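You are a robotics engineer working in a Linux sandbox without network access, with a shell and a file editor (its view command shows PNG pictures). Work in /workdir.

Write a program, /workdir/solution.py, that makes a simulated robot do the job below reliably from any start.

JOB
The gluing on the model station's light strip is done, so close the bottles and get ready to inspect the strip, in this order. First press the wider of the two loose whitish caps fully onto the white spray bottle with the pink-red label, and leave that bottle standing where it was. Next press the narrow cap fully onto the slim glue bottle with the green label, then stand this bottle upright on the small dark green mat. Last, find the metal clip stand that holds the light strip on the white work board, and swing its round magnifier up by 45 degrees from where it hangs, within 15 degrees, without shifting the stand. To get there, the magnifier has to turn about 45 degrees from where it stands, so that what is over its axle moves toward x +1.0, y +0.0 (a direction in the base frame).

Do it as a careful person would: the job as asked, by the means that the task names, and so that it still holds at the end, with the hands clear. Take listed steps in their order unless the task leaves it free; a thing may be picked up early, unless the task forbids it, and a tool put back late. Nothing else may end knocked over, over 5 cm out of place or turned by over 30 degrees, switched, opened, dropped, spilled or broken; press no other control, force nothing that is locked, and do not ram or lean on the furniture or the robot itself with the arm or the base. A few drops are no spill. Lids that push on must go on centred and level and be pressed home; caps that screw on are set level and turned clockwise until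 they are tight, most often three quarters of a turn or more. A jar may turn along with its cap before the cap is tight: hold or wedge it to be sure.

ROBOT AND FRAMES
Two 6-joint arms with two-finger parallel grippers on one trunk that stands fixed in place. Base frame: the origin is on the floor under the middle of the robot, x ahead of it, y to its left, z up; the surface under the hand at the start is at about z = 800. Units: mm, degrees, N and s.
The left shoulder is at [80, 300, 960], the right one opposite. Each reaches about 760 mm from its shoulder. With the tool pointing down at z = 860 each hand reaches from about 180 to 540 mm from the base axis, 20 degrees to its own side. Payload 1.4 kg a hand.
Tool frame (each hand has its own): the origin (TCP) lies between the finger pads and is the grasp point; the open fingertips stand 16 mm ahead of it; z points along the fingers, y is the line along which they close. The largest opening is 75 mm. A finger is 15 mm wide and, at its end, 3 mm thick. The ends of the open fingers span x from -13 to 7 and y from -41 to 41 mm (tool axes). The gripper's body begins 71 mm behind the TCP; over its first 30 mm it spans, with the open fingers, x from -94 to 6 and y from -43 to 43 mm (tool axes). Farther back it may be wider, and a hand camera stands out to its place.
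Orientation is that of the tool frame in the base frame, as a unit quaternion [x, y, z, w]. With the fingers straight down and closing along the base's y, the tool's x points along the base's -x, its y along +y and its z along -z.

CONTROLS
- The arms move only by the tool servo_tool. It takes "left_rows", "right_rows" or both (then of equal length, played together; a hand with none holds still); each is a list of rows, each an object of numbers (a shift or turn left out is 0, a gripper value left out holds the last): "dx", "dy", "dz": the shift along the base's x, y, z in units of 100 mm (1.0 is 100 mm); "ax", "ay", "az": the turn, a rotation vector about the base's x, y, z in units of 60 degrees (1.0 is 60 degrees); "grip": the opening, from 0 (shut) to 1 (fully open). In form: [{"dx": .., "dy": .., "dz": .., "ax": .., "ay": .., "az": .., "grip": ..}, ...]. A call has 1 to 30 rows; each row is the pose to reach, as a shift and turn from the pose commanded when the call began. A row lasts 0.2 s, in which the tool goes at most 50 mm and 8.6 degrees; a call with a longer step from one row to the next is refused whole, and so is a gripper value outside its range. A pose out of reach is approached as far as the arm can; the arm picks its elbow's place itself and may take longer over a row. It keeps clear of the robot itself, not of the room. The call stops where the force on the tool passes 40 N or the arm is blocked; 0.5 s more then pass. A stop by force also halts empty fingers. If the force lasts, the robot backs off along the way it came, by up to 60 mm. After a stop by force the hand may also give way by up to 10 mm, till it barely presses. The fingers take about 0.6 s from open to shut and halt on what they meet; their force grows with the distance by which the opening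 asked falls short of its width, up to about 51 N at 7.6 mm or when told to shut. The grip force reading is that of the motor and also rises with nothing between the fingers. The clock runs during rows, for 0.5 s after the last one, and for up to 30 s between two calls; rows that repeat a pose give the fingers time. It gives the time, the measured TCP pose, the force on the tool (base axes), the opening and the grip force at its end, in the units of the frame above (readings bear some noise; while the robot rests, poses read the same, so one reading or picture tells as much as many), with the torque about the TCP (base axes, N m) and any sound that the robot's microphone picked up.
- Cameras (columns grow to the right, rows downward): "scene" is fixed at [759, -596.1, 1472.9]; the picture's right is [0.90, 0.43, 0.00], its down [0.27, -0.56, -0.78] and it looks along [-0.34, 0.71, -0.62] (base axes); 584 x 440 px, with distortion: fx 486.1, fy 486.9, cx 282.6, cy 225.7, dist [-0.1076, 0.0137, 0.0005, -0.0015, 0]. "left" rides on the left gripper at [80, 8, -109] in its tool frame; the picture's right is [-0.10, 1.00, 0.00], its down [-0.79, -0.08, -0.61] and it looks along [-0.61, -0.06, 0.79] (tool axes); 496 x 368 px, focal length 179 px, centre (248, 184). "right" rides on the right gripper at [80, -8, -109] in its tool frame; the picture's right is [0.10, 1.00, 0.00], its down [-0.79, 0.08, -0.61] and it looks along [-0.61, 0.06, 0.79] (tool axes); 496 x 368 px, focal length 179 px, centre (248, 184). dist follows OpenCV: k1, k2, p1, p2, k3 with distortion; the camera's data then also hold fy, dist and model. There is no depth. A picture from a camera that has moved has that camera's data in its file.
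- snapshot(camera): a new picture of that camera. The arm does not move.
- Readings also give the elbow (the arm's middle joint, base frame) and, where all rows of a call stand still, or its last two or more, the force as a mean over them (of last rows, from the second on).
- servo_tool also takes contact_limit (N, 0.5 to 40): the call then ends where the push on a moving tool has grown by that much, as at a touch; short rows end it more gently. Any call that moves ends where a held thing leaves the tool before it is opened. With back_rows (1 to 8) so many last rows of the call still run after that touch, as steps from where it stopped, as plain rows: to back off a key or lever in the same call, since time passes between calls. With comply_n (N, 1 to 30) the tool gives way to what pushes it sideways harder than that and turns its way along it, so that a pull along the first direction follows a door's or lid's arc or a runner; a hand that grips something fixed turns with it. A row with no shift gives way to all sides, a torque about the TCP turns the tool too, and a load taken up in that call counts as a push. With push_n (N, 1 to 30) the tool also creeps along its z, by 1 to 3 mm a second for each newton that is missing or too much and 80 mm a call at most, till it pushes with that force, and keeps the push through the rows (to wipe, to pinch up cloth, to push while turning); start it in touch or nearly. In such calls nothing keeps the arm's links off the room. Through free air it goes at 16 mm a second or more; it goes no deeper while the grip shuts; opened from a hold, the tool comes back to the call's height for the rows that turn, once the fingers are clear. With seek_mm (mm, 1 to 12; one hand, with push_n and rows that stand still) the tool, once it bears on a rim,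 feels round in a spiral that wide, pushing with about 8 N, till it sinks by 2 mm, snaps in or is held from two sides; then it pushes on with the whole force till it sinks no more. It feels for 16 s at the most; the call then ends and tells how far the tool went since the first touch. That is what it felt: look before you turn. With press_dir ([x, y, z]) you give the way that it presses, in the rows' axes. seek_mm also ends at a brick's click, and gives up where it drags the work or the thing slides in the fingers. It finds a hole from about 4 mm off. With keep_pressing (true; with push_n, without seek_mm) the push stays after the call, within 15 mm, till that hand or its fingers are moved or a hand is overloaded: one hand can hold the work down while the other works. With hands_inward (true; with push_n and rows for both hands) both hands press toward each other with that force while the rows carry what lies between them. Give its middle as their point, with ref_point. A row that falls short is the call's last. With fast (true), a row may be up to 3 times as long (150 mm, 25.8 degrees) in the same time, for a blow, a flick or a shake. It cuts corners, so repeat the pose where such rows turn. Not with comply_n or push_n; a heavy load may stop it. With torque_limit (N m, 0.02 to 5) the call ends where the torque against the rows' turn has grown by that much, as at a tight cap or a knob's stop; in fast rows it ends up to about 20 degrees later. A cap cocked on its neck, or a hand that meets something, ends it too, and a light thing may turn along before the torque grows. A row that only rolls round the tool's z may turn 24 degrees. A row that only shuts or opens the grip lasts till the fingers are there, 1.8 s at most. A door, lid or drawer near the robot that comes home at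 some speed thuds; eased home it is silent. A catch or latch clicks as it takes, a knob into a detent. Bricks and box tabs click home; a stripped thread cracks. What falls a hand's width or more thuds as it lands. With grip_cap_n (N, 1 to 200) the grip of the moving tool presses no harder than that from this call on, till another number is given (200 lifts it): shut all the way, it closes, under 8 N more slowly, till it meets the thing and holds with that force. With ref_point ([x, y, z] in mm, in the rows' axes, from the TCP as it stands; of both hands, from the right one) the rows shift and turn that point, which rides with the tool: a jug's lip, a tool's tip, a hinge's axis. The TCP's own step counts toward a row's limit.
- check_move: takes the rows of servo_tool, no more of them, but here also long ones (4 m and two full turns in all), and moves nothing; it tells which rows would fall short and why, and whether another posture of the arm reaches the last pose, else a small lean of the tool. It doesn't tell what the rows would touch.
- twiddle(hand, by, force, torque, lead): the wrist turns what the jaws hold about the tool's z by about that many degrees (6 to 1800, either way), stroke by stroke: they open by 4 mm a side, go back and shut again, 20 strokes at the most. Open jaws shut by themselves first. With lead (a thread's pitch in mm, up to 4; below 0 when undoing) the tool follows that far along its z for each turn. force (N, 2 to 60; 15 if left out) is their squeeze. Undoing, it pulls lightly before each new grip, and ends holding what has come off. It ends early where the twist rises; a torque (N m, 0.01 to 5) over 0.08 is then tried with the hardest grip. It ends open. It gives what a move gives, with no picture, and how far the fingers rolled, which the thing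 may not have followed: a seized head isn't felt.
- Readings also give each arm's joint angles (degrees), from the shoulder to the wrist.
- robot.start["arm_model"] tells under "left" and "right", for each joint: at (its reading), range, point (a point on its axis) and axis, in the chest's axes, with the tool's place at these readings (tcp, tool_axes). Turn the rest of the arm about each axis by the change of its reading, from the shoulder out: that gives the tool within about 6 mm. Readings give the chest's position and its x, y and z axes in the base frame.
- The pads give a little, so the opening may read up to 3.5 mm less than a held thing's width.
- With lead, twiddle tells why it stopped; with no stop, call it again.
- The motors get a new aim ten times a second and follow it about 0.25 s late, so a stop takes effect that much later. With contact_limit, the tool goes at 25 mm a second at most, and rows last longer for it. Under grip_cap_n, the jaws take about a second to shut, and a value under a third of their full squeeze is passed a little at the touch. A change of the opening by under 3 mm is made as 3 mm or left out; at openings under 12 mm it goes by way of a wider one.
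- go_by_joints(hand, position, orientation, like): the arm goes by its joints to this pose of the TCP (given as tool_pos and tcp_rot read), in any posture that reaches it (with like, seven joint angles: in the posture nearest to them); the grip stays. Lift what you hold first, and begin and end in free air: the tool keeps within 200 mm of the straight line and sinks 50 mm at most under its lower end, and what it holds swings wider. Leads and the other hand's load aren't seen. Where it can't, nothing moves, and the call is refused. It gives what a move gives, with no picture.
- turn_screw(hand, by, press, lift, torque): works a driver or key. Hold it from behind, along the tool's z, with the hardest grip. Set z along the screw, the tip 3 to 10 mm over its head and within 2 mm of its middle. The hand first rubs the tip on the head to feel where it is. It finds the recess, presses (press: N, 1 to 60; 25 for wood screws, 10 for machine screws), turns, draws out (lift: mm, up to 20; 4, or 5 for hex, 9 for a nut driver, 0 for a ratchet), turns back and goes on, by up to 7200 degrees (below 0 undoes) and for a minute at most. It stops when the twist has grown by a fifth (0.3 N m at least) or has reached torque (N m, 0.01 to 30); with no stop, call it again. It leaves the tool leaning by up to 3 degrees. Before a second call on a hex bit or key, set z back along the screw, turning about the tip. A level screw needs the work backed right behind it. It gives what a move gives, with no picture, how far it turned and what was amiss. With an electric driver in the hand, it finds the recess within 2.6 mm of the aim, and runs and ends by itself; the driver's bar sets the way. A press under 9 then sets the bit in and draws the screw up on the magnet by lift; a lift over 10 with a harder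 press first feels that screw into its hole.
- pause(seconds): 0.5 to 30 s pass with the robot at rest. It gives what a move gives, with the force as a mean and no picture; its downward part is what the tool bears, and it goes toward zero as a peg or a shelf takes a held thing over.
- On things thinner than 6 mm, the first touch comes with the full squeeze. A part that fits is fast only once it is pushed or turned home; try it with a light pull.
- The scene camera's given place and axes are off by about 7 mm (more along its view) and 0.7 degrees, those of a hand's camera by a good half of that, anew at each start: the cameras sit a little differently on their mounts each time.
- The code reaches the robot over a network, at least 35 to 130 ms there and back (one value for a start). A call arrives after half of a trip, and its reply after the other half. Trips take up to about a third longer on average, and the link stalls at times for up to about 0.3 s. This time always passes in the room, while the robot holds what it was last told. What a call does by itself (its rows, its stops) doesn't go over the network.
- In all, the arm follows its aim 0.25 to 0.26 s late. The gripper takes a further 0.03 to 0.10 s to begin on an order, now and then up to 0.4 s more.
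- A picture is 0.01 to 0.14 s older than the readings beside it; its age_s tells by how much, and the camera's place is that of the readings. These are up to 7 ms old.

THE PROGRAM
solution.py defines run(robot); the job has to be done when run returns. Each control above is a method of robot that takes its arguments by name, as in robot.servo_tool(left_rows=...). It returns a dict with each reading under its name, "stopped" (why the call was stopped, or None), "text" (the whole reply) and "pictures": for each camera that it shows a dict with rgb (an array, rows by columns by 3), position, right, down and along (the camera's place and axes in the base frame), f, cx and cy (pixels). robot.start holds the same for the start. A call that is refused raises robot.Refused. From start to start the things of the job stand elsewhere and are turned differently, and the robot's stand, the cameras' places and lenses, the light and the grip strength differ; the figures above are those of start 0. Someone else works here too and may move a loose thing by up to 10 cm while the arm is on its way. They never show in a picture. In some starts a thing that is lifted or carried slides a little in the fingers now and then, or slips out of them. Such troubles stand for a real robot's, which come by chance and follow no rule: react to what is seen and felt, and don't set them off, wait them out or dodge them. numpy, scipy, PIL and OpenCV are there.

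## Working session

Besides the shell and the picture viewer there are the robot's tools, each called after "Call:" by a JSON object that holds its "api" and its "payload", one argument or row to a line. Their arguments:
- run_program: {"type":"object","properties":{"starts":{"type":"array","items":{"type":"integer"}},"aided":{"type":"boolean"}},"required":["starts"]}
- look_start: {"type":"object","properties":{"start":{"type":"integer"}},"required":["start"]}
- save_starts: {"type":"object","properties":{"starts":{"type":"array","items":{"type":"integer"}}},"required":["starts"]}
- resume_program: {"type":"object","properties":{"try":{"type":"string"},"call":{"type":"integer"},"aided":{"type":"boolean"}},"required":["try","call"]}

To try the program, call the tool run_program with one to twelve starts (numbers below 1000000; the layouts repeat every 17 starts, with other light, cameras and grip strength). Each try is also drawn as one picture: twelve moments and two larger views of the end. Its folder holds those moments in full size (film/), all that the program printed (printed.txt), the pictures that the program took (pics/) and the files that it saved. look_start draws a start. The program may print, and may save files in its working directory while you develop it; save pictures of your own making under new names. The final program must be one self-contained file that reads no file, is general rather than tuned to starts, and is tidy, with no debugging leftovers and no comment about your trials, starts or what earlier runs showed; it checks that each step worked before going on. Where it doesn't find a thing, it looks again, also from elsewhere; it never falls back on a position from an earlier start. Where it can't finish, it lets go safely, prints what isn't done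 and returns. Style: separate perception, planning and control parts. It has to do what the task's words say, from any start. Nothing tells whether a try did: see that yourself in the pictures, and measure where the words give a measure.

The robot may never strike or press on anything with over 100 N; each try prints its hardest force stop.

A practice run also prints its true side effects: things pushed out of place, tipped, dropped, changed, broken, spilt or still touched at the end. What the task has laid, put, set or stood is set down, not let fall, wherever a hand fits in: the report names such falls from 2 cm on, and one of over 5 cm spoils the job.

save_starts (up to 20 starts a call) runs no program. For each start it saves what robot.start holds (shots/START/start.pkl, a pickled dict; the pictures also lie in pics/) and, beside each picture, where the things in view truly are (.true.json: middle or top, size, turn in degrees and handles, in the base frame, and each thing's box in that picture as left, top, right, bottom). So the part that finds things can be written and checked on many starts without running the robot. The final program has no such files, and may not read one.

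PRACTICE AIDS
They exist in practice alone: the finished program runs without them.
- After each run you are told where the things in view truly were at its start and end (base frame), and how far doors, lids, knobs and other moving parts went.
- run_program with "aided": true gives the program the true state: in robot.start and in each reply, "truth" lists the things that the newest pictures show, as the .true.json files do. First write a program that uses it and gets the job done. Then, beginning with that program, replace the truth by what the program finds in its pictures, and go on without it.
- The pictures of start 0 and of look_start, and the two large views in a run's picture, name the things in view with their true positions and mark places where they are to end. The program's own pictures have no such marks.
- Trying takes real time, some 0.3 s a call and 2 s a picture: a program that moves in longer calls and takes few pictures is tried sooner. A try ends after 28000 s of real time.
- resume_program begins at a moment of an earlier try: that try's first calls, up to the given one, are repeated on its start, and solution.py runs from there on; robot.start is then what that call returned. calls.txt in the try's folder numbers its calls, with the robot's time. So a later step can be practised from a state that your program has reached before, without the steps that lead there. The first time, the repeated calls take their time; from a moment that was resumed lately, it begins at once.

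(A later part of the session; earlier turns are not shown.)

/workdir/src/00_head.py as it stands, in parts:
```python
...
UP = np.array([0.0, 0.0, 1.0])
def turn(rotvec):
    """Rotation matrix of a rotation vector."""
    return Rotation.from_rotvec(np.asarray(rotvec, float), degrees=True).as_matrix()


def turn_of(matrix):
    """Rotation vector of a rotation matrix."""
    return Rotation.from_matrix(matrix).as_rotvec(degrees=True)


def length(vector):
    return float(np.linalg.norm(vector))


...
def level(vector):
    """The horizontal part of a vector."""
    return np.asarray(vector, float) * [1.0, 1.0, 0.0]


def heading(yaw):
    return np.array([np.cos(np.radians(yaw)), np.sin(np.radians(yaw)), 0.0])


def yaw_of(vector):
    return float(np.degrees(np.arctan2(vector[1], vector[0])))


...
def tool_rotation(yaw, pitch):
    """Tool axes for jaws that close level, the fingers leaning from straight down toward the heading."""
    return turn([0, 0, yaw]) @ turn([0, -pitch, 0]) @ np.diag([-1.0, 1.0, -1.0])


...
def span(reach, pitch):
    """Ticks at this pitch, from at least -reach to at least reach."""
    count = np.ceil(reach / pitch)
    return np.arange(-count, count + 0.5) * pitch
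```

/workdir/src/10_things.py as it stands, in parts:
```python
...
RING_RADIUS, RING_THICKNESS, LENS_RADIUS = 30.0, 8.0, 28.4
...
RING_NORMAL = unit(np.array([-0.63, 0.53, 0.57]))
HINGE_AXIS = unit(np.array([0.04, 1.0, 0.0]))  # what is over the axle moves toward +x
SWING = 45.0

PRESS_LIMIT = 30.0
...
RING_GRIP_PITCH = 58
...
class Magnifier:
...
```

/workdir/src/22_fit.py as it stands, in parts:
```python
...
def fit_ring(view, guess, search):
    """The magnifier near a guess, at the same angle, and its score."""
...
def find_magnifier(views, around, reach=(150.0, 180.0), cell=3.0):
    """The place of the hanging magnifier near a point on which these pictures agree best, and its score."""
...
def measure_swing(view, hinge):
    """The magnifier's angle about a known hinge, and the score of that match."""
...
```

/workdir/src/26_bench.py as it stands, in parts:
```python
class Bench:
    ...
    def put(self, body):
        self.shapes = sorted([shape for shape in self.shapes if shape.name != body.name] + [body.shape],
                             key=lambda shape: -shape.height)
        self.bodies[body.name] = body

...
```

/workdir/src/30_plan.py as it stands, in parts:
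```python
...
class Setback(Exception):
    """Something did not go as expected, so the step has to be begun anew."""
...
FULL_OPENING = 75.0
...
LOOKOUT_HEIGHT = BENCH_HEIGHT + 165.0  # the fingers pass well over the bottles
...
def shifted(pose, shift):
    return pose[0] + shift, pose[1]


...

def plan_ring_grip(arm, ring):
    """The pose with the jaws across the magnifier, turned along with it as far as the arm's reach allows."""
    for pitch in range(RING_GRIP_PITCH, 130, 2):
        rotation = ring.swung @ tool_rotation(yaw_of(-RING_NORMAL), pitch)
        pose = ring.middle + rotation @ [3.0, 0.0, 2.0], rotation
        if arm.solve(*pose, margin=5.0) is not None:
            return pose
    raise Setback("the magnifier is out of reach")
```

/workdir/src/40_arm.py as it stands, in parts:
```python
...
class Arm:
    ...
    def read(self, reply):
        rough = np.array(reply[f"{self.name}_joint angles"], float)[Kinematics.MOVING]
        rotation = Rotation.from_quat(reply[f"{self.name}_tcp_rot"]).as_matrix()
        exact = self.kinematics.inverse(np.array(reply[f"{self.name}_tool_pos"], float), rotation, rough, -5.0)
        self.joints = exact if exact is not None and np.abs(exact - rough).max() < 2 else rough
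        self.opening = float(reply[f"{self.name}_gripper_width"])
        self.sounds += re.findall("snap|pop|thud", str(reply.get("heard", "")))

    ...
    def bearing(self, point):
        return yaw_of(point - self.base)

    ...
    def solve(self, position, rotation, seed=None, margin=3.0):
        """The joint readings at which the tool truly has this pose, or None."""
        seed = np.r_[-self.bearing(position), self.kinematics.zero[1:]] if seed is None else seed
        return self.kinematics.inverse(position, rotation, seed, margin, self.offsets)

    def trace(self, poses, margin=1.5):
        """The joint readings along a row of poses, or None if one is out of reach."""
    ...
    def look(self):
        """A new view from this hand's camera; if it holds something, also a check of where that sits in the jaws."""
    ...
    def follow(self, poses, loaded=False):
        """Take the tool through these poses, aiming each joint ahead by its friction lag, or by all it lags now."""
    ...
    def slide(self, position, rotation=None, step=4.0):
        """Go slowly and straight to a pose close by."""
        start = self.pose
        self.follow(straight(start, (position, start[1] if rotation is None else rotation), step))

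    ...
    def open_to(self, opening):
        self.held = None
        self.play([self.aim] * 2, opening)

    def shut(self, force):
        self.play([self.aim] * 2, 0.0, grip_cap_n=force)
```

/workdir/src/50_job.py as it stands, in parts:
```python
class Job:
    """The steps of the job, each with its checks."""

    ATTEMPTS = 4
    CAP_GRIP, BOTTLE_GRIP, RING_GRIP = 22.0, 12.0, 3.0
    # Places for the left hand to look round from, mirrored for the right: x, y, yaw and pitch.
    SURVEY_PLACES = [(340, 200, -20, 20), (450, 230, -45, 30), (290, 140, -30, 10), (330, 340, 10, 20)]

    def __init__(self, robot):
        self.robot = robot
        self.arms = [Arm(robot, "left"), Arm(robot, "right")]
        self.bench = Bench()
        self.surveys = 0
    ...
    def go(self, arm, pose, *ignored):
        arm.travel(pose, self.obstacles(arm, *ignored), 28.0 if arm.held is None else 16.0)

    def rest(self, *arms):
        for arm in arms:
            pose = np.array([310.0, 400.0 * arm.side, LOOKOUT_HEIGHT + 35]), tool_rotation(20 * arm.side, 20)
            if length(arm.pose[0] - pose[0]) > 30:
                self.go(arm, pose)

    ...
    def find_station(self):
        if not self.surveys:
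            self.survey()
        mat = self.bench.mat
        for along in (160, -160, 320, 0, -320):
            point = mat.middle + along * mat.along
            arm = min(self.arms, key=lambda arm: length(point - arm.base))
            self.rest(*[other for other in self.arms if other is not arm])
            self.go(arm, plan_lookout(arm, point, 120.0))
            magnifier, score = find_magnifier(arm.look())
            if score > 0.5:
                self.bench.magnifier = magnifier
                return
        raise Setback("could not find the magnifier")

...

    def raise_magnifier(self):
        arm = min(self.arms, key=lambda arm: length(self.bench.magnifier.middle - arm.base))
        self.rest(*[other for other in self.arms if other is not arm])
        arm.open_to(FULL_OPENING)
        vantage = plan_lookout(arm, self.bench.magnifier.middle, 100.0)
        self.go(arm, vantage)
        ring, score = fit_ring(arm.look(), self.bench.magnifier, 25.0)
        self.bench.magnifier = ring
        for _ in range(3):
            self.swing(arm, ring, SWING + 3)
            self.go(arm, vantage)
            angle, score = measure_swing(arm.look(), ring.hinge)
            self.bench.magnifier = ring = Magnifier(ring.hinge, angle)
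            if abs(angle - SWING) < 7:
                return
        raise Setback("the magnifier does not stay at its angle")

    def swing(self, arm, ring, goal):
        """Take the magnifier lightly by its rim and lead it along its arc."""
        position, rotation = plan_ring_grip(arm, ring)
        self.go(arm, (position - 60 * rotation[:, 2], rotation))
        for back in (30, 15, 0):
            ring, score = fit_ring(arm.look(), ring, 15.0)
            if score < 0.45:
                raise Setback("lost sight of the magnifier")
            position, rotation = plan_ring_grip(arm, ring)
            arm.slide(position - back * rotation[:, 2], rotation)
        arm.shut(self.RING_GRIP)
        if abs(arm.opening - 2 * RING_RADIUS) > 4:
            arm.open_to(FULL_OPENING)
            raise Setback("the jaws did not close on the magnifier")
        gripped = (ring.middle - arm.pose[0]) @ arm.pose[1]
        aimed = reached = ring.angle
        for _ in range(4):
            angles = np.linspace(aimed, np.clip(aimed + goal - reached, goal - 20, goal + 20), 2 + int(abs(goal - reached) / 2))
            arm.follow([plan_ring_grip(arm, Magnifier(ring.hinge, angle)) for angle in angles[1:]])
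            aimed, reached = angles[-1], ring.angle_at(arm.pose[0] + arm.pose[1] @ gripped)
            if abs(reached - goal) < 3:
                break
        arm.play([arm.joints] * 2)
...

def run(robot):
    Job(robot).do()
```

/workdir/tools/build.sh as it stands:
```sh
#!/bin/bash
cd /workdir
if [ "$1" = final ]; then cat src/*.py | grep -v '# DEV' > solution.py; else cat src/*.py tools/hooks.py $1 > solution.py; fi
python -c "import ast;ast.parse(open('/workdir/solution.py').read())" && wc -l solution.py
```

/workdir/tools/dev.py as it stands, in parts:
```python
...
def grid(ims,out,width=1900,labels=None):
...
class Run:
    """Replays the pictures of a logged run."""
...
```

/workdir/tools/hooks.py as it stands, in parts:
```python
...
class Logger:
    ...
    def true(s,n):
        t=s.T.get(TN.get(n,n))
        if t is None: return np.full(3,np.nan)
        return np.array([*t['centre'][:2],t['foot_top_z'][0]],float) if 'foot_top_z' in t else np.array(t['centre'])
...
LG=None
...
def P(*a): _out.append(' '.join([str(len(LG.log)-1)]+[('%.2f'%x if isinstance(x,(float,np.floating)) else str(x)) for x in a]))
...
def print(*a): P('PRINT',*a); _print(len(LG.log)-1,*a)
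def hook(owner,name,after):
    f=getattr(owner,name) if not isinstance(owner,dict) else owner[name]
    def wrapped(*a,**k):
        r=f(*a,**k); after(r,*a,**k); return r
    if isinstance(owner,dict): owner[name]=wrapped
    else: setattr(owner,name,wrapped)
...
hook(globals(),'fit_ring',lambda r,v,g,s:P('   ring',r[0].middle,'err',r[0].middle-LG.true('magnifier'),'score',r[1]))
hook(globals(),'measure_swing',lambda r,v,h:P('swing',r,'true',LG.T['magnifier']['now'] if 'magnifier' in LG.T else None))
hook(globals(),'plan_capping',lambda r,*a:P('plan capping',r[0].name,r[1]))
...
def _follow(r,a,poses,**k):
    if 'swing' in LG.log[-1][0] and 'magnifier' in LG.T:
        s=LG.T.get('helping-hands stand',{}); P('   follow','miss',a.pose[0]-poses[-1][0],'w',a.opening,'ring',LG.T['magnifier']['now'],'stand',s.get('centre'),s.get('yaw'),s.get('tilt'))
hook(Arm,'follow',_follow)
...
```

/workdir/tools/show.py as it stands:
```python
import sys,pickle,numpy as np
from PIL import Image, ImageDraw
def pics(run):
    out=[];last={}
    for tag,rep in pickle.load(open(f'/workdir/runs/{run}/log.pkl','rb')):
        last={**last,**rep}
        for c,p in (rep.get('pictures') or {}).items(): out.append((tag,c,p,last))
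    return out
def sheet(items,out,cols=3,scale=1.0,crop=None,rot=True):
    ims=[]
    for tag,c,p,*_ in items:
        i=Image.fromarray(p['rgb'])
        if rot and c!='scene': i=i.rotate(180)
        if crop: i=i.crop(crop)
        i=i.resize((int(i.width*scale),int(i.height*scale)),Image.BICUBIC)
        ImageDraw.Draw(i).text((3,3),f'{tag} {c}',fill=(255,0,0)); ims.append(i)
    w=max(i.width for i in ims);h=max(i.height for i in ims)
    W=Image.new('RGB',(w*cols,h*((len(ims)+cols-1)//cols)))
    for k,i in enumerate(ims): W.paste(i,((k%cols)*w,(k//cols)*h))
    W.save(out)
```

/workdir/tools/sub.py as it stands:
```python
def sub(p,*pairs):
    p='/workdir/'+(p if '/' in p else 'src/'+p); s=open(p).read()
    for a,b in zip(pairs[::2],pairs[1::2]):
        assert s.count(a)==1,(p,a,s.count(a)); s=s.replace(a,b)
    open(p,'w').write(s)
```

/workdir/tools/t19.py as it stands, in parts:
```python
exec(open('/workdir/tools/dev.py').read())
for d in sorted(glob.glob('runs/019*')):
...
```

```bash
cd /workdir; cat > /tmp/p.py <<'E'
import sys; sys.path.insert(0,'/workdir/tools')
from sub import sub
s=open('/workdir/src/30_plan.py').read()
a=s.index('def plan_ring_grip')
s=s[:a]+'''def plan_ring_view(arm, point, distance, yaw):
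    """A pose whose camera, just over the bottles' height, sees the magnifier at a slant, so that its rim is bold."""
    for back in distance + np.array([0, 30, 60, 90]):
        pose = level(point) - back * heading(yaw) + (LOOKOUT_HEIGHT + 15) * UP, tool_rotation(yaw, 55)
        if arm.solve(*pose, margin=5.0) is not None:
            return pose
    raise Setback(f"the {arm.name} hand cannot get a view")


FOLLOW = 1.0  # DEV
def plan_ring_grip(arm, ring):
    """The pose with the jaws across the magnifier, turned along with it as far as the arm's reach allows."""
    for pitch in range(RING_GRIP_PITCH - int((1 - FOLLOW) * 0.77 * ring.angle), 130, 2):
        rotation = ring.swung @ tool_rotation(RING_YAW, pitch)
        pose = ring.middle + rotation @ [3.0, 0.0, 2.0], rotation
        if arm.solve(*pose, margin=5.0) is not None:
            return pose
    raise Setback("the magnifier is out of reach")


def plan_swing(arm, ring, goal):
    """Poses that lead the gripped magnifier to an angle, yielding as its light stand rocks and then letting it down."""
    hinge = ring.hinge + arm.pose[0] - plan_ring_grip(arm, ring)[0]
    poses = []
    for angle in np.linspace(ring.angle, goal, 2 + int(abs(goal - ring.angle) / 4))[1:]:
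        rocked = np.interp(angle - ring.angle, [0, 4, SWING], [0, 0.5, 1]) * STAND_GIVE
        poses.append(plan_ring_grip(arm, Magnifier(hinge + rocked, angle)))
    return poses + [shifted(poses[-1], -0.7 * rocked)]
'''
open('/workdir/src/30_plan.py','w').write(s)
sub('10_things.py','''SWING = 45.0
''','''RING_YAW = yaw_of(-RING_NORMAL)
SWING = 45.0
STAND_GIVE = np.array([1.0, 4.0, 10.0])  # how far the ring goes beyond its arc before the stiff hinge follows
''')
s=open('/workdir/src/50_job.py').read()
a=s.index('        for along in (160, -160, 320'); b=s.index('        raise Setback("could not find the magnifier")')
s=s[:a]+'''        for along in (160, -160, 400, -400):
            point = mat.middle + along * mat.along
            arm = min(self.arms, key=lambda arm: length(point - arm.base))
            self.rest(*[other for other in self.arms if other is not arm])
            views = []
            for distance, yaw in ((100.0, arm.bearing(point)), (130.0, RING_YAW)):
                self.go(arm, plan_ring_view(arm, point, distance, yaw))
                views.append(arm.look())
            magnifier, score = find_magnifier(views, point)
            if score > 0.5:
                self.bench.magnifier = magnifier
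                return
'''+s[b:]
a=s.index('    def raise_magnifier'); b=s.index('def run(robot)')
s=s[:a]+'''    def raise_magnifier(self):
        arm = min(self.arms, key=lambda arm: length(self.bench.magnifier.middle - arm.base))
        self.rest(*[other for other in self.arms if other is not arm])
        arm.open_to(FULL_OPENING)
        vantage = plan_ring_view(arm, self.bench.magnifier.middle, 110.0, RING_YAW + 8)
        self.go(arm, vantage)
        ring, score = fit_ring(arm.look(), self.bench.magnifier, 20.0)
        self.bench.magnifier = ring
        for _ in range(3):
            self.swing(arm, ring, SWING + 2)
            self.go(arm, vantage)
            angle, score = measure_swing(arm.look(), ring.hinge)
            self.bench.magnifier = ring = Magnifier(ring.hinge, angle)
            if abs(angle - SWING) < 9:
                return
        raise Setback("the magnifier does not stay at its angle")

    def swing(self, arm, ring, goal):
        """Take the magnifier lightly by its rim and lead it along its arc."""
        position, rotation = plan_ring_grip(arm, ring)
        self.go(arm, (position - 65 * rotation[:, 2], rotation))
        for back in (35, 18, 0):
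            ring, score = fit_ring(arm.look(), ring, 15.0)
            if score < 0.6:
                raise Setback("lost sight of the magnifier")
            position, rotation = plan_ring_grip(arm, ring)
            arm.slide(position - back * rotation[:, 2], rotation)
        arm.shut(self.RING_GRIP)
        if abs(arm.opening - 2 * RING_RADIUS) > 4:
            arm.open_to(FULL_OPENING)
            raise Setback("the jaws did not close on the magnifier")
        for pose in plan_swing(arm, ring, goal):
            arm.follow([pose], loaded=True)
        arm.open_to(FULL_OPENING)
        self.bench.magnifier = Magnifier(ring.hinge, goal)
        arm.slide(arm.pose[0] - 65 * arm.pose[1][:, 2], step=8.0)


'''+s[b:]
s=s.replace('RING_GRIP = 22.0, 12.0, 3.0','RING_GRIP = 22.0, 12.0, 6.0')
open('/workdir/src/50_job.py','w').write(s)
sub('tools/hooks.py',"""s=LG.T.get('helping-hands stand',{}); P('   follow','miss',a.pose[0]-poses[-1][0],'w',a.opening,'ring',LG.T['magnifier']['now'],'stand',s.get('centre'),s.get('yaw'),s.get('tilt'))""",
"""s=LG.T.get('helping-hands stand',{}); c=np.array(s.get('centre',[0,0,0])); _follow.c=getattr(_follow,'c',c) if s else c
        P('   follow','miss',a.pose[0]-poses[-1][0],'w',a.opening,'ring',LG.T['magnifier']['now'],'stand',c-_follow.c,s.get('yaw'),s.get('tilt'))
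        if not s: del _follow.c""",
"hook(globals(),'measure_swing'","hook(globals(),'find_magnifier',lambda r,*a:P('found ring err',r[0].middle-LG.true('magnifier'),'score',r[1]))\nhook(globals(),'measure_swing'")
E
python /tmp/p.py
cat > tools/e10.py <<'E'

def do(self):
    for arm in self.arms: arm.slide(level(arm.pose[0]) + LOOKOUT_HEIGHT * UP, tool_rotation(0, 10), step=20.0)
    self.find_station(); self.raise_magnifier()
Job.do=do
E
bash tools/build.sh tools/e10.py
```

```text
1584 solution.py
```

Call:
{"api": "run_program", "payload": {
  "starts": [17,5,12],
  "aided": true
}}

```text
start 17: the program ran to its end; ended at 70 s after 45 calls; force stops 0; side effects: none; picture: runs/020_start17/film.png
truly, at the start (base frame, mm): glue activator bottle middle [414.0, -14.0, 852.0], turned -167.0 degrees; instant glue bottle middle [475.0, 125.0, 847.0], turned 54.0 degrees; small craft mat middle [654.0, -22.0, 803.0], turned -90.0 degrees; magnifier middle [669.0, 135.0, 856.0], turned to -0.2 degrees (shut -5.0, open 95.0); glue cap middle [490.0, 230.0, 811.0], turned -90.0 degrees; spray cap middle [500.0, -110.0, 814.0], turned -90.0 degrees; activator spray button middle [414.0, -14.0, 915.0], slid to -0.0 (shut 0.0, open 5.0); notched model roof middle [670.0, 400.0, 810.0], turned -84.0 degrees; spare-clamp wing nut middle [739.0, 219.0, 863.0], turned to -0.0 degrees (shut -180.0, open 90.0); model entrance steps middle [630.0, 560.0, 806.0], turned -86.0 degrees; magnifier wing nut middle [725.0, 131.0, 886.0], turned to 0.0 degrees (shut -180.0, open 90.0); model wall panel middle [510.0, -650.0, 801.0], turned -90.0 degrees; stand cross bar middle [750.0, 147.0, 876.0], turned to -0.0 degrees (shut -60.0, open 60.0); helping-hands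 stand middle [750.0, 136.0, 851.0], turned -91.0 degrees; green circuit board middle [725.0, 502.0, 801.0], turned -98.0 degrees; pliers handle middle [744.0, -114.0, 828.0], turned to 34.0 degrees (shut 0.0, open 50.0)
truly, at the end (base frame, mm): glue activator bottle middle [414.0, -14.0, 852.0], turned -167.0 degrees; instant glue bottle middle [475.0, 125.0, 847.0], turned 54.0 degrees; small craft mat middle [654.0, -22.0, 803.0], turned -90.0 degrees; magnifier middle [676.0, 134.0, 908.0], turned to 41.6 degrees (shut -5.0, open 95.0); glue cap middle [490.0, 230.0, 811.0], turned -90.0 degrees; magnifier wing nut middle [738.0, 132.0, 893.0], turned to 0.0 degrees (shut -180.0, open 90.0); spare clamp pin middle [732.0, 220.0, 851.0], turned to -0.0 degrees (shut -50.0, open 50.0); spare-clamp wing nut middle [743.0, 221.0, 863.0], turned to -0.0 degrees (shut -180.0, open 90.0); stand cross bar middle [755.0, 149.0, 876.0], turned to -0.1 degrees (shut -60.0, open 60.0); helping-hands stand middle [756.0, 138.0, 851.0], turned -90.0 degrees; clip arm middle [771.0, 79.0, 921.0], turned to -0.1 degrees (shut -60.0, open 60.0); wired light strip middle [784.0, 71.0, 947.0], turned -95.0 degrees; activator spray button middle [414.0, -14.0, 915.0], slid to -0.0 (shut 0.0, open 5.0); notched model roof middle [670.0, 400.0, 810.0], turned -84.0 degrees; blue strip lead middle [762.0, 14.0, 847.0]; masking tape roll middle [856.0, 98.0, 848.0], turned -132.0 degrees
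truly, parts that move: magnifier turns from -5 (shut) to 95 (open) degrees: -0.2 at the start, -0.2 to 41.6 on the way, 41.6 at the end; activator spray button slides from 0 (shut) to 5 (open) mm: -0 at the start, -0 to -0 on the way, -0 at the end; spare-clamp wing nut turns from -180 (shut) to 90 (open) degrees: -0 at the start, -0 to -0 on the way, -0 at the end; magnifier wing nut turns from -180 (shut) to 90 (open) degrees: 0 at the start, 0 to 0 on the way, 0 at the end; stand cross bar turns from -60 (shut) to 60 (open) degrees: -0 at the start, -0.1 to -0 on the way, -0.1 at the end; pliers handle turns from 0 (shut) to 50 (open) degrees: 34 at the start, 34 to 34 on the way, 34 at the end; clip wing nut turns from -180 (shut) to 90 (open) degrees: 0 at the start, 0 to 0 on the way, 0 at the end; clip arm turns from -60 (shut) to 60 (open) degrees: -0 at the start, -0.1 to -0 on the way, -0.1 at the end

start 5: the program ran to its end; ended at 66 s after 45 calls; force stops 0; side effects: stand tipped; stand was pushed out of place; picture: runs/020_start5/film.png
truly, at the start (base frame, mm): glue activator bottle middle [385.0, 63.0, 852.0], turned -121.0 degrees; instant glue bottle middle [451.0, 4.0, 847.0], turned -77.0 degrees; small craft mat middle [604.0, -72.0, 803.0], turned -90.0 degrees; magnifier middle [619.0, 85.0, 856.0], turned to -0.2 degrees (shut -5.0, open 95.0); glue cap middle [440.0, 180.0, 811.0], turned -90.0 degrees; spray cap middle [450.0, -160.0, 814.0], turned -90.0 degrees; activator spray button middle [385.0, 63.0, 915.0], slid to -0.0 (shut 0.0, open 5.0); notched model roof middle [620.0, 350.0, 810.0], turned -84.0 degrees; model entrance steps middle [580.0, 510.0, 806.0], turned -86.0 degrees; spare clamp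 pin middle [679.0, 169.0, 851.0], turned to -0.0 degrees (shut -50.0, open 50.0); spare-clamp wing nut middle [689.0, 169.0, 863.0], turned to -0.0 degrees (shut -180.0, open 90.0); green circuit board middle [675.0, 452.0, 801.0], turned -98.0 degrees; pliers handle middle [694.0, -164.0, 828.0], turned to 34.0 degrees (shut 0.0, open 50.0); magnifier wing nut middle [675.0, 81.0, 886.0], turned to 0.0 degrees (shut -180.0, open 90.0); long-nose pliers middle [732.0, -171.0, 828.0], turned 63.0 degrees; stand cross bar middle [700.0, 97.0, 876.0], turned to -0.0 degrees (shut -60.0, open 60.0)
truly, at the end (base frame, mm): glue activator bottle middle [385.0, 63.0, 852.0], turned -121.0 degrees; instant glue bottle middle [451.0, 4.0, 847.0], turned -77.0 degrees; small craft mat middle [604.0, -72.0, 803.0], turned -90.0 degrees; magnifier middle [573.0, 86.0, 832.0], turned to 35.4 degrees (shut -5.0, open 95.0); wired light strip middle [610.0, 21.0, 944.0], turned -95.0 degrees; magnifier wing nut middle [621.0, 82.0, 874.0], turned to 0.0 degrees (shut -180.0, open 90.0); bar wing nut middle [653.0, 105.0, 889.0], turned to -0.0 degrees (shut -180.0, open 90.0); crocodile clip middle [622.0, 26.0, 930.0], turned to -0.1 degrees (shut 0.0, open 26.0); clip arm middle [621.0, 28.0, 918.0], turned to -0.0 degrees (shut -60.0, open 60.0); stand cross bar middle [646.0, 98.0, 876.0], turned to -0.6 degrees (shut -60.0, open 60.0); activator spray button middle [385.0, 63.0, 915.0], slid to -0.0 (shut 0.0, open 5.0); spare-clamp wing nut middle [650.0, 170.0, 859.0], turned to -0.0 degrees (shut -180.0, open 90.0); clip wing nut middle [629.0, 38.0, 888.0], turned to 0.0 degrees (shut -180.0, open 90.0); spare clamp pin middle [651.0, 169.0, 844.0], turned to -0.0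 degrees (shut -50.0, open 50.0); glue cap middle [440.0, 180.0, 811.0], turned -90.0 degrees; helping-hands stand middle [664.0, 87.0, 860.0], turned -92.0 degrees
truly, parts that move: magnifier turns from -5 (shut) to 95 (open) degrees: -0.2 at the start, -0.2 to 35.4 on the way, 35.4 at the end; activator spray button slides from 0 (shut) to 5 (open) mm: -0 at the start, -0 to -0 on the way, -0 at the end; spare clamp pin turns from -50 (shut) to 50 (open) degrees: -0 at the start, -0 to -0 on the way, -0 at the end; spare-clamp wing nut turns from -180 (shut) to 90 (open) degrees: -0 at the start, -0 to -0 on the way, -0 at the end; pliers handle turns from 0 (shut) to 50 (open) degrees: 34 at the start, 34 to 34 on the way, 34 at the end; magnifier wing nut turns from -180 (shut) to 90 (open) degrees: 0 at the start, 0 to 0 on the way, 0 at the end; stand cross bar turns from -60 (shut) to 60 (open) degrees: -0 at the start, -0.6 to -0 on the way, -0.6 at the end; clip wing nut turns from -180 (shut) to 90 (open) degrees: 0 at the start, 0 to 0 on the way, 0 at the end

start 12: the program ran to its end; ended at 68 s after 42 calls; force stops 0; side effects: none; picture: runs/020_start12/film.png
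truly, at the start (base frame, mm): glue activator bottle middle [452.0, -108.0, 852.0], turned -90.0 degrees; instant glue bottle middle [328.0, 183.0, 847.0], turned -126.0 degrees; small craft mat middle [554.0, -22.0, 803.0], turned -90.0 degrees; magnifier middle [569.0, 135.0, 856.0], turned to -0.2 degrees (shut -5.0, open 95.0); glue cap middle [390.0, 230.0, 811.0], turned -90.0 degrees; activator spray button middle [452.0, -108.0, 915.0], slid to -0.0 (shut 0.0, open 5.0); spray cap middle [400.0, -110.0, 814.0], turned -90.0 degrees; notched model roof middle [570.0, 400.0, 810.0], turned -84.0 degrees; spare clamp pin middle [629.0, 219.0, 851.0], turned to -0.0 degrees (shut -50.0, open 50.0); spare-clamp wing nut middle [639.0, 219.0, 863.0], turned to -0.0 degrees (shut -180.0, open 90.0); magnifier wing nut middle [625.0, 131.0, 886.0], turned to 0.0 degrees (shut -180.0, open 90.0); stand cross bar middle [650.0, 147.0, 876.0], turned to -0.0 degrees (shut -60.0, open 60.0); helping-hands stand middle [650.0, 136.0, 851.0], turned -91.0 degrees; bar wing nut middle [663.0, 154.0, 879.0], turned to -0.0 degrees (shut -180.0, open 90.0); model entrance steps middle [530.0, 560.0, 806.0], turned -86.0 degrees; pliers handle middle [644.0, -114.0, 828.0], turned to 34.0 degrees (shut 0.0, open 50.0)
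truly, at the end (base frame, mm): glue activator bottle middle [452.0, -108.0, 852.0], turned -90.0 degrees; instant glue bottle middle [328.0, 183.0, 847.0], turned -126.0 degrees; small craft mat middle [554.0, -22.0, 803.0], turned -90.0 degrees; magnifier middle [567.0, 129.0, 902.0], turned to 37.2 degrees (shut -5.0, open 95.0); magnifier wing nut middle [630.0, 128.0, 893.0], turned to 0.0 degrees (shut -180.0, open 90.0); stand cross bar middle [648.0, 146.0, 876.0], turned to -0.5 degrees (shut -60.0, open 60.0); clip wing nut middle [648.0, 86.0, 895.0], turned to 0.0 degrees (shut -180.0, open 90.0); bar wing nut middle [661.0, 154.0, 879.0], turned to -0.0 degrees (shut -180.0, open 90.0); helping-hands stand middle [649.0, 135.0, 851.0], turned -88.0 degrees; clip arm middle [666.0, 76.0, 921.0], turned to -0.1 degrees (shut -60.0, open 60.0); crocodile clip middle [675.0, 74.0, 927.0], turned to -0.1 degrees (shut 0.0, open 26.0); spare clamp pin middle [623.0, 217.0, 851.0], turned to -0.0 degrees (shut -50.0, open 50.0); spare-clamp wing nut middle [634.0, 217.0, 863.0], turned to 0.0 degrees (shut -180.0, open 90.0); wired light strip middle [678.0, 68.0, 947.0], turned -94.0 degrees; blue strip lead middle [657.0, 12.0, 846.0]; masking tape roll middle [756.0, 98.0, 848.0], turned -132.0 degrees
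truly, parts that move: magnifier turns from -5 (shut) to 95 (open) degrees: -0.2 at the start, -0.2 to 41.5 on the way, 37.2 at the end; activator spray button slides from 0 (shut) to 5 (open) mm: -0 at the start, -0 to -0 on the way, -0 at the end; spare clamp pin turns from -50 (shut) to 50 (open) degrees: -0 at the start, -0 to -0 on the way, -0 at the end; spare-clamp wing nut turns from -180 (shut) to 90 (open) degrees: -0 at the start, -0 to -0 on the way, 0 at the end; magnifier wing nut turns from -180 (shut) to 90 (open) degrees: 0 at the start, 0 to 0 on the way, 0 at the end; stand cross bar turns from -60 (shut) to 60 (open) degrees: -0 at the start, -0.5 to 0.2 on the way, -0.5 at the end; bar wing nut turns from -180 (shut) to 90 (open) degrees: -0 at the start, -0 to -0 on the way, -0 at the end; pliers handle turns from 0 (shut) to 50 (open) degrees: 34 at the start, 34 to 34 on the way, 34 at the end
42 Traceback (most recent call last):
  File "solution.py", line 1574, in run
    JOB=Job(LG); JOB.do()
                 ~~~~~~^^
  File "solution.py", line 1583, in do
    self.find_station(); self.raise_magnifier()
                         ~~~~~~~~~~~~~~~~~~~~^^
  File "solution.py", line 1457, in raise_magnifier
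    self.swing(arm, ring, SWING + 2)
    ~~~~~~~~~~^^^^^^^^^^^^^^^^^^^^^^
  File "solution.py", line 1483, in swing
    arm.slide(arm.pose[0] - 65 * arm.pose[1][:, 2], step=8.0)
    ~~~~~~~~~^^^^^^^^^^^^^^^^^^^^^^^^^^^^^^^^^^^^^^^^^^^^^^^^
  File "solution.py", line 1523, in wrapped
    r=f(*a,**k); after(r,*a,**k); return r
  File "solution.py", line 1134, in slide
    self.follow(straight(start, (position, start[1] if rotation is None else rotation), step))
    ~~~~~~~~~~~^^^^^^^^^^^^^^^^^^^^^^^^^^^^^^^^^^^^^^^^^^^^^^^^^^^^^^^^^^^^^^^^^^^^^^^^^^^^^^^
  File "solution.py", line 1523, in wrapped
    r=f(*a,**k); after(r,*a,**k); return r
  File "solution.py", line 1115, in follow
    raise Setback(f"a pose is out of the {self.name} arm's reach")
<run_path>.Setback: a pose is out of the left arm's reach
```

```bash
cd /workdir; cat > tools/sw.sh <<'E'
for d in runs/$1*; do echo == $d; grep -E 'follow|swing|shut|found ring|PRINT' $d/trace.txt | grep -v ' fit ' | awk '/follow/{n++; if(n>4 && n%3!=1 && n<15) next; if(n<4) next} {print}' | sed -E 's/  */ /g; s/\[ /[/g; s/\.00//g; s/np.float64//' | cut -c1-110; done
E
bash tools/sw.sh 020
```

```text
== runs/020_start12
17 found ring err [-11.1 -3.8 -9.7] score 0.71
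27 follow miss [-0.2 0.8 2.1] w 75 ring -0.20 stand [0. 0. 0.] -91 0
28 shut left w 59.10 f 10.90
31 follow miss [-3.8 0.8 -2. ] w 59.20 ring 11.70 stand [-3. 1. 1.] -92 2
34 follow miss [-0.6 0.3 -3.2] w 59.20 ring 18.50 stand [-1. 1. 2.] -92 6
37 follow miss [-1.6 0.4 -3.2] w 59.20 ring 29.50 stand [0. 1. 3.] -92 7
39 follow miss [-0.6 -0.1 -2.3] w 59.30 ring 35.90 stand [-1. 0. 3.] -92 8
40 follow miss [1.9 1.6 2.2] w 59.30 ring 41.50 stand [-2. 1. 4.] -94 9
41 follow miss [-3.9 -2.1 1.2] w 59.30 ring 41.50 stand [-2. 0. 3.] -89 5
42 PRINT Traceback (most recent call last):
 self.swing(arm, ring, SWING + 2)
 File "solution.py", line 1483, in swing
 self.follow(straight(start, (position, start[1] if rotation is None else rotation), step))
 File "solution.py", line 1115, in follow
== runs/020_start17
17 found ring err [-5.5 13.8 -14.9] score 0.66
27 follow miss [0.5 0.2 3.1] w 75 ring -0.20 stand [0. 0. 0.] -91 0
28 shut left w 59.40 f 9.30
31 follow miss [-3.2 1.7 -5. ] w 59.40 ring 11.30 stand [-1. 1. 0.] -92 0
34 follow miss [-3.7 0.2 -3.7] w 59.60 ring 23.30 stand [-1. 0. 0.] -91 0
37 follow miss [-1.3 0.2 -2.6] w 59.60 ring 31.80 stand [-1. 1. 2.] -92 4
39 follow miss [-1.6 1.1 -0.2] w 59.60 ring 38.10 stand [-3. 2. 3.] -93 7
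40 follow miss [0.9 0.1 1.3] w 59.60 ring 38.20 stand [-3. 1. 5.] -93 10
41 follow miss [1.2 -0.5 -4.3] w 59.60 ring 41.30 stand [6. 2. 1.] -89 2
43 follow miss [-0.5 0.3 -4.9] w 74.60 ring 41.60 stand [6. 2. 0.] -90 0
45 swing ((42.0), 0.7000289325786779) true 41.60
== runs/020_start5
17 found ring err [-5.2 6.1 -9.5] score 0.63
27 follow miss [0.3 -0.2 0.9] w 75 ring -0.20 stand [0. 0. 0.] -91 0
28 shut left w 60.30 f 6.30
31 follow miss [-2.3 1.7 -3.5] w 60.30 ring 10.70 stand [-2. 1. 1.] -92 1
34 follow miss [-2.9 1.2 -3.1] w 60.30 ring 23.30 stand [-2. 1. 1.] -92 1
37 follow miss [-0.1 -0.7 -4.9] w 60.30 ring 27.90 stand [-1. 1. 2.] -90 5
39 follow miss [-0.9 -0.1 -1.5] w 60.30 ring 35.30 stand [-3. 2. 4.] -92 8
40 follow miss [-0.9 -0.4 -6.4] w 60.30 ring 35.30 stand [-1. 3. 3.] -89 7
41 follow miss [-1.4 0.1 -0.5] w 60.20 ring 35.40 stand [-1. 3. 3.] -89 7
43 follow miss [-0.7 0.7 -5.3] w 75 ring 35.40 stand [-36. 1. 9.] -92 48
45 swing ((46.0), 0.15735172036565057) true 35.40
```

```bash
cd /workdir; cat > tools/t20.py <<'E'
exec(open('/workdir/tools/dev.py').read())
r=Run(sys.argv[1])
for k in range(int(sys.argv[2]),int(sys.argv[3])):
    T={t['name']:t for t in r.log[k][1].get('truth') or []}; s=T.get('helping-hands stand',{}); m=T.get('magnifier',{})
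    print(r.log[k][0].split('/')[-1],r.log[k][1]['left_tool_pos'],r.log[k][1]['left_gripper_width'],'stand',s.get('centre'),s.get('yaw'),s.get('tilt'),'ring',m.get('centre'),m.get('now'),m.get('pivot'),m.get('axis'),list(r.log[k][1].get('pictures') or []))
E
python tools/t20.py 020_start5 28 44 | sed 's/\.0\b//g'; python - <<'E'
exec(open('/workdir/tools/dev.py').read())
r=Run('020_start5')
ims=[]
for k in [28,34,40,41,42,43]:
    p=r.log[k][1]['pictures']
    if 'left' in p: ims.append(np.ascontiguousarray(p['left']['rgb'][::-1,::-1][60:300,80:400]))
grid([cv2.resize(i,None,fx=1.9,fy=1.9,interpolation=cv2.INTER_CUBIC) for i in ims],'/workdir/view/a.png')
E
```

```text
shut [615, 80.7, 853.7] 60.3 stand [700, 86, 851] -92 0 ring [619, 85, 856] -0.2 [688, 82, 881] [0.04, 1, 0] []
swing [612.5, 83.7, 859.8] 60.3 stand [698, 86, 851] -91 0 ring [616, 85, 861] 4.1 [686, 83, 881] [0.04, 1, 0] []
swing [609.5, 84.8, 865.6] 60.3 stand [697, 87, 851] -92 0 ring [613, 86, 867] 8.9 [685, 83, 881] [0.04, 1, 0] []
swing [609.8, 84.8, 870.2] 60.3 stand [698, 87, 852] -92 1 ring [614, 86, 871] 10.7 [686, 83, 882] [0.04, 1, 0] []
swing [608.3, 84.5, 875.4] 60.3 stand [697, 87, 851] -91 0 ring [612, 86, 876] 16.1 [685, 83, 881] [0.04, 1, 0] []
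swing [609.6, 84.1, 881.3] 60.3 stand [698, 87, 852] -91 2 ring [614, 85, 882] 17.9 [687, 83, 882] [0.03, 1, 0] []
swing [608.6, 85, 886.7] 60.3 stand [698, 87, 852] -92 1 ring [613, 86, 887] 23.3 [686, 83, 882] [0.04, 1, 0] []
swing [609.3, 84.3, 891.9] 60.3 stand [698, 87, 852] -91 2 ring [614, 85, 891] 25.9 [686, 83, 882] [0.03, 1, 0] []
swing [612.4, 84.4, 897.2] 60.3 stand [699, 87, 853] -91 4 ring [617, 85, 897] 27 [689, 83, 883] [0.03, 1, 0] []
swing [613.7, 83.5, 901.4] 60.3 stand [699, 87, 853] -90 5 ring [619, 85, 900] 27.9 [690, 83, 884] [0.02, 1, -0.01] []
swing [611, 84.3, 906.8] 60.3 stand [696, 88, 852] -91 3 ring [616, 85, 905] 35.1 [685, 84, 883] [0.02, 1, 0] []
swing [616.1, 84.3, 915.5] 60.3 stand [697, 88, 855] -92 8 ring [621, 85, 914] 35.3 [689, 83, 886] [0.04, 1, 0.04] []
swing [618.1, 84, 915.5] 60.3 stand [699, 89, 854] -89 7 ring [623, 85, 913] 35.3 [690, 85, 885] [0, 1, -0.01] []
swing [616.9, 81.7, 914.5] 60.2 stand [699, 89, 854] -89 7 ring [623, 85, 912] 35.4 [691, 85, 885] [0, 1, -0.01] []
open_to [616.8, 81, 914.1] 75 stand [664, 87, 860] -92 48 ring [573, 86, 832] 35.4 [634, 83, 871] [0.04, 1, 0.01] []
slide [593.9, 121.9, 954.6] 75 stand [664, 87, 860] -92 48 ring [573, 86, 832] 35.4 [634, 83, 871] [0.04, 1, 0.01] []Traceback (most recent call last):
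  File "<stdin>", line 7, in <module>
  File "<string>", line 31, in grid
ValueError: max() iterable argument is empty
```

View /workdir/runs/020_start5/film.png

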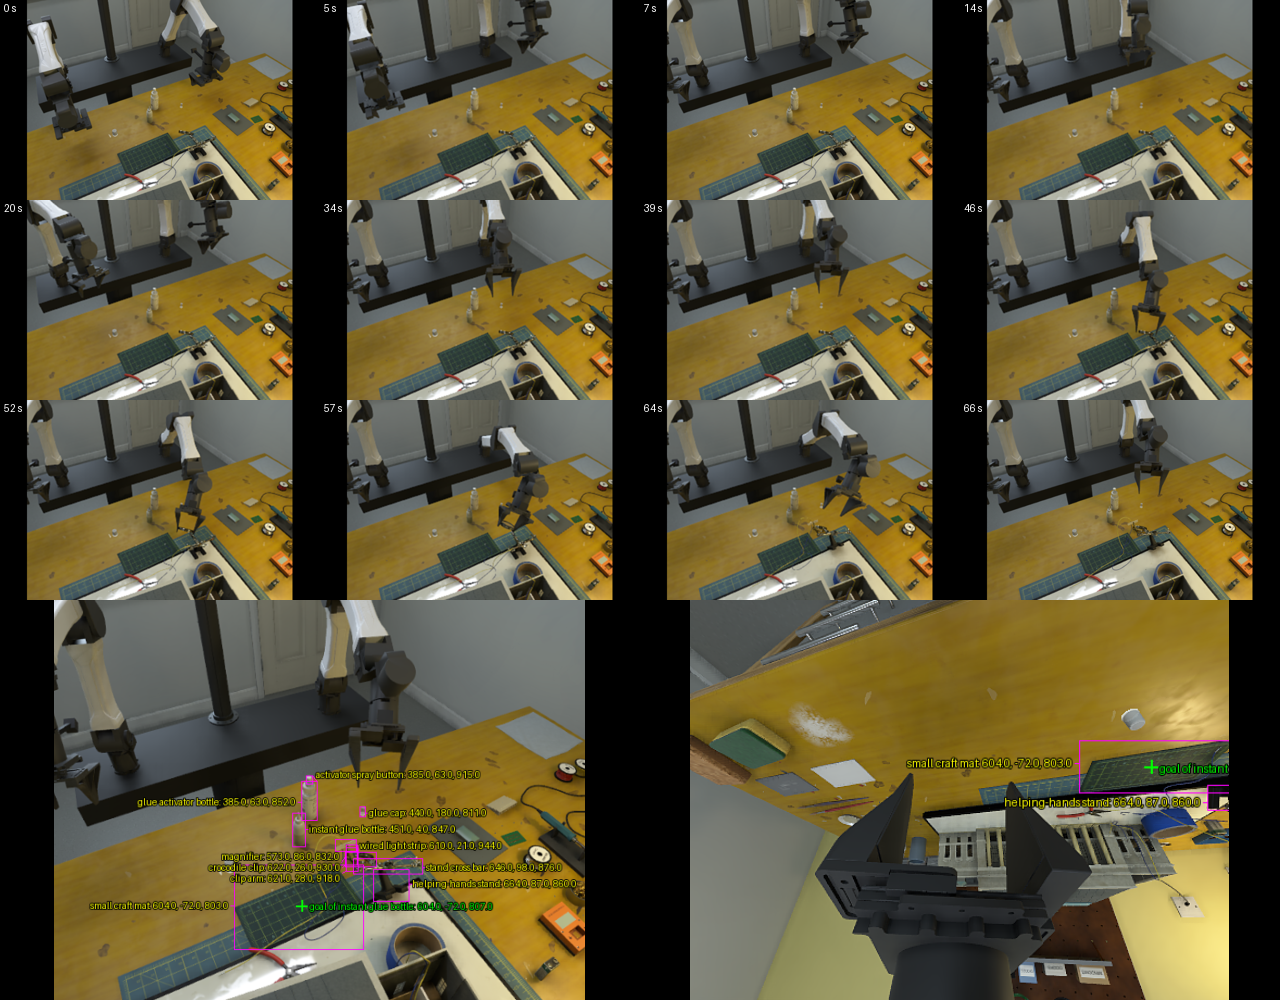

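```bash
cd /workdir; cat > /tmp/p.py <<'E'
import sys; sys.path.insert(0,'/workdir/tools')
from sub import sub
s=open('/workdir/src/30_plan.py').read()
a=s.index('FOLLOW = 1.0')
s=s[:a]+'''def plan_ring_grip(arm, ring, back=0.0):
    """The pose with the jaws across the magnifier, or this far short of it, turned along with it as reach allows."""
    for lean in sorted(span(40, 2.0), key=abs):
        rotation = ring.swung @ tool_rotation(RING_YAW, RING_GRIP_PITCH + lean)
        pose = ring.middle + rotation @ [3.0, 0.0, 2.0 - back], rotation
        if arm.solve(*pose, margin=5.0) is not None:
            return pose
    raise Setback("the magnifier is out of reach")


def plan_swing(arm, ring, goal):
    """Poses that turn the gripped magnifier about its hinge, bearing down a little so that the stand stays put."""
    position, rotation = arm.pose
    poses = []
    for angle in np.linspace(0, goal - ring.angle, 2 + int(abs(goal - ring.angle) / 4))[1:]:
        swung = turn(HINGE_AXIS * angle)
        poses.append((ring.hinge + swung @ (position - ring.hinge) - BEAR_DOWN * min(abs(angle) / 20, 1) * UP, swung @ rotation))
    return poses
'''
open('/workdir/src/30_plan.py','w').write(s)
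sub('10_things.py','''STAND_GIVE = np.array([1.0, 4.0, 10.0])  # how far the ring goes beyond its arc before the stiff hinge follows
''','''BEAR_DOWN = 2.0
''')
sub('50_job.py','''        position, rotation = plan_ring_grip(arm, ring)
        self.go(arm, (position - 65 * rotation[:, 2], rotation))
''','''        self.go(arm, plan_ring_grip(arm, ring, 65.0))
''','''            position, rotation = plan_ring_grip(arm, ring)
            arm.slide(position - back * rotation[:, 2], rotation)
''','''            arm.slide(*plan_ring_grip(arm, ring, back))
''','''        arm.slide(arm.pose[0] - 65 * arm.pose[1][:, 2], step=8.0)
''','''        arm.follow([plan_ring_grip(arm, self.bench.magnifier, back) for back in range(5, 70, 6)])
''','22.0, 12.0, 6.0','22.0, 12.0, 14.0')
sub('tools/hooks.py',"""s.get('yaw'),s.get('tilt'))
        if not s""","""s.get('yaw'),s.get('tilt'),'pz',LG.T['magnifier']['pivot'][2]-881,'rot',turn_of(a.pose[1]@poses[-1][1].T))
        if not s""")
E
python /tmp/p.py; sed -i 's/cut -c1-110/cut -c1-130/' tools/sw.sh; bash tools/build.sh tools/e10.py
```

```text
1581 solution.py
```

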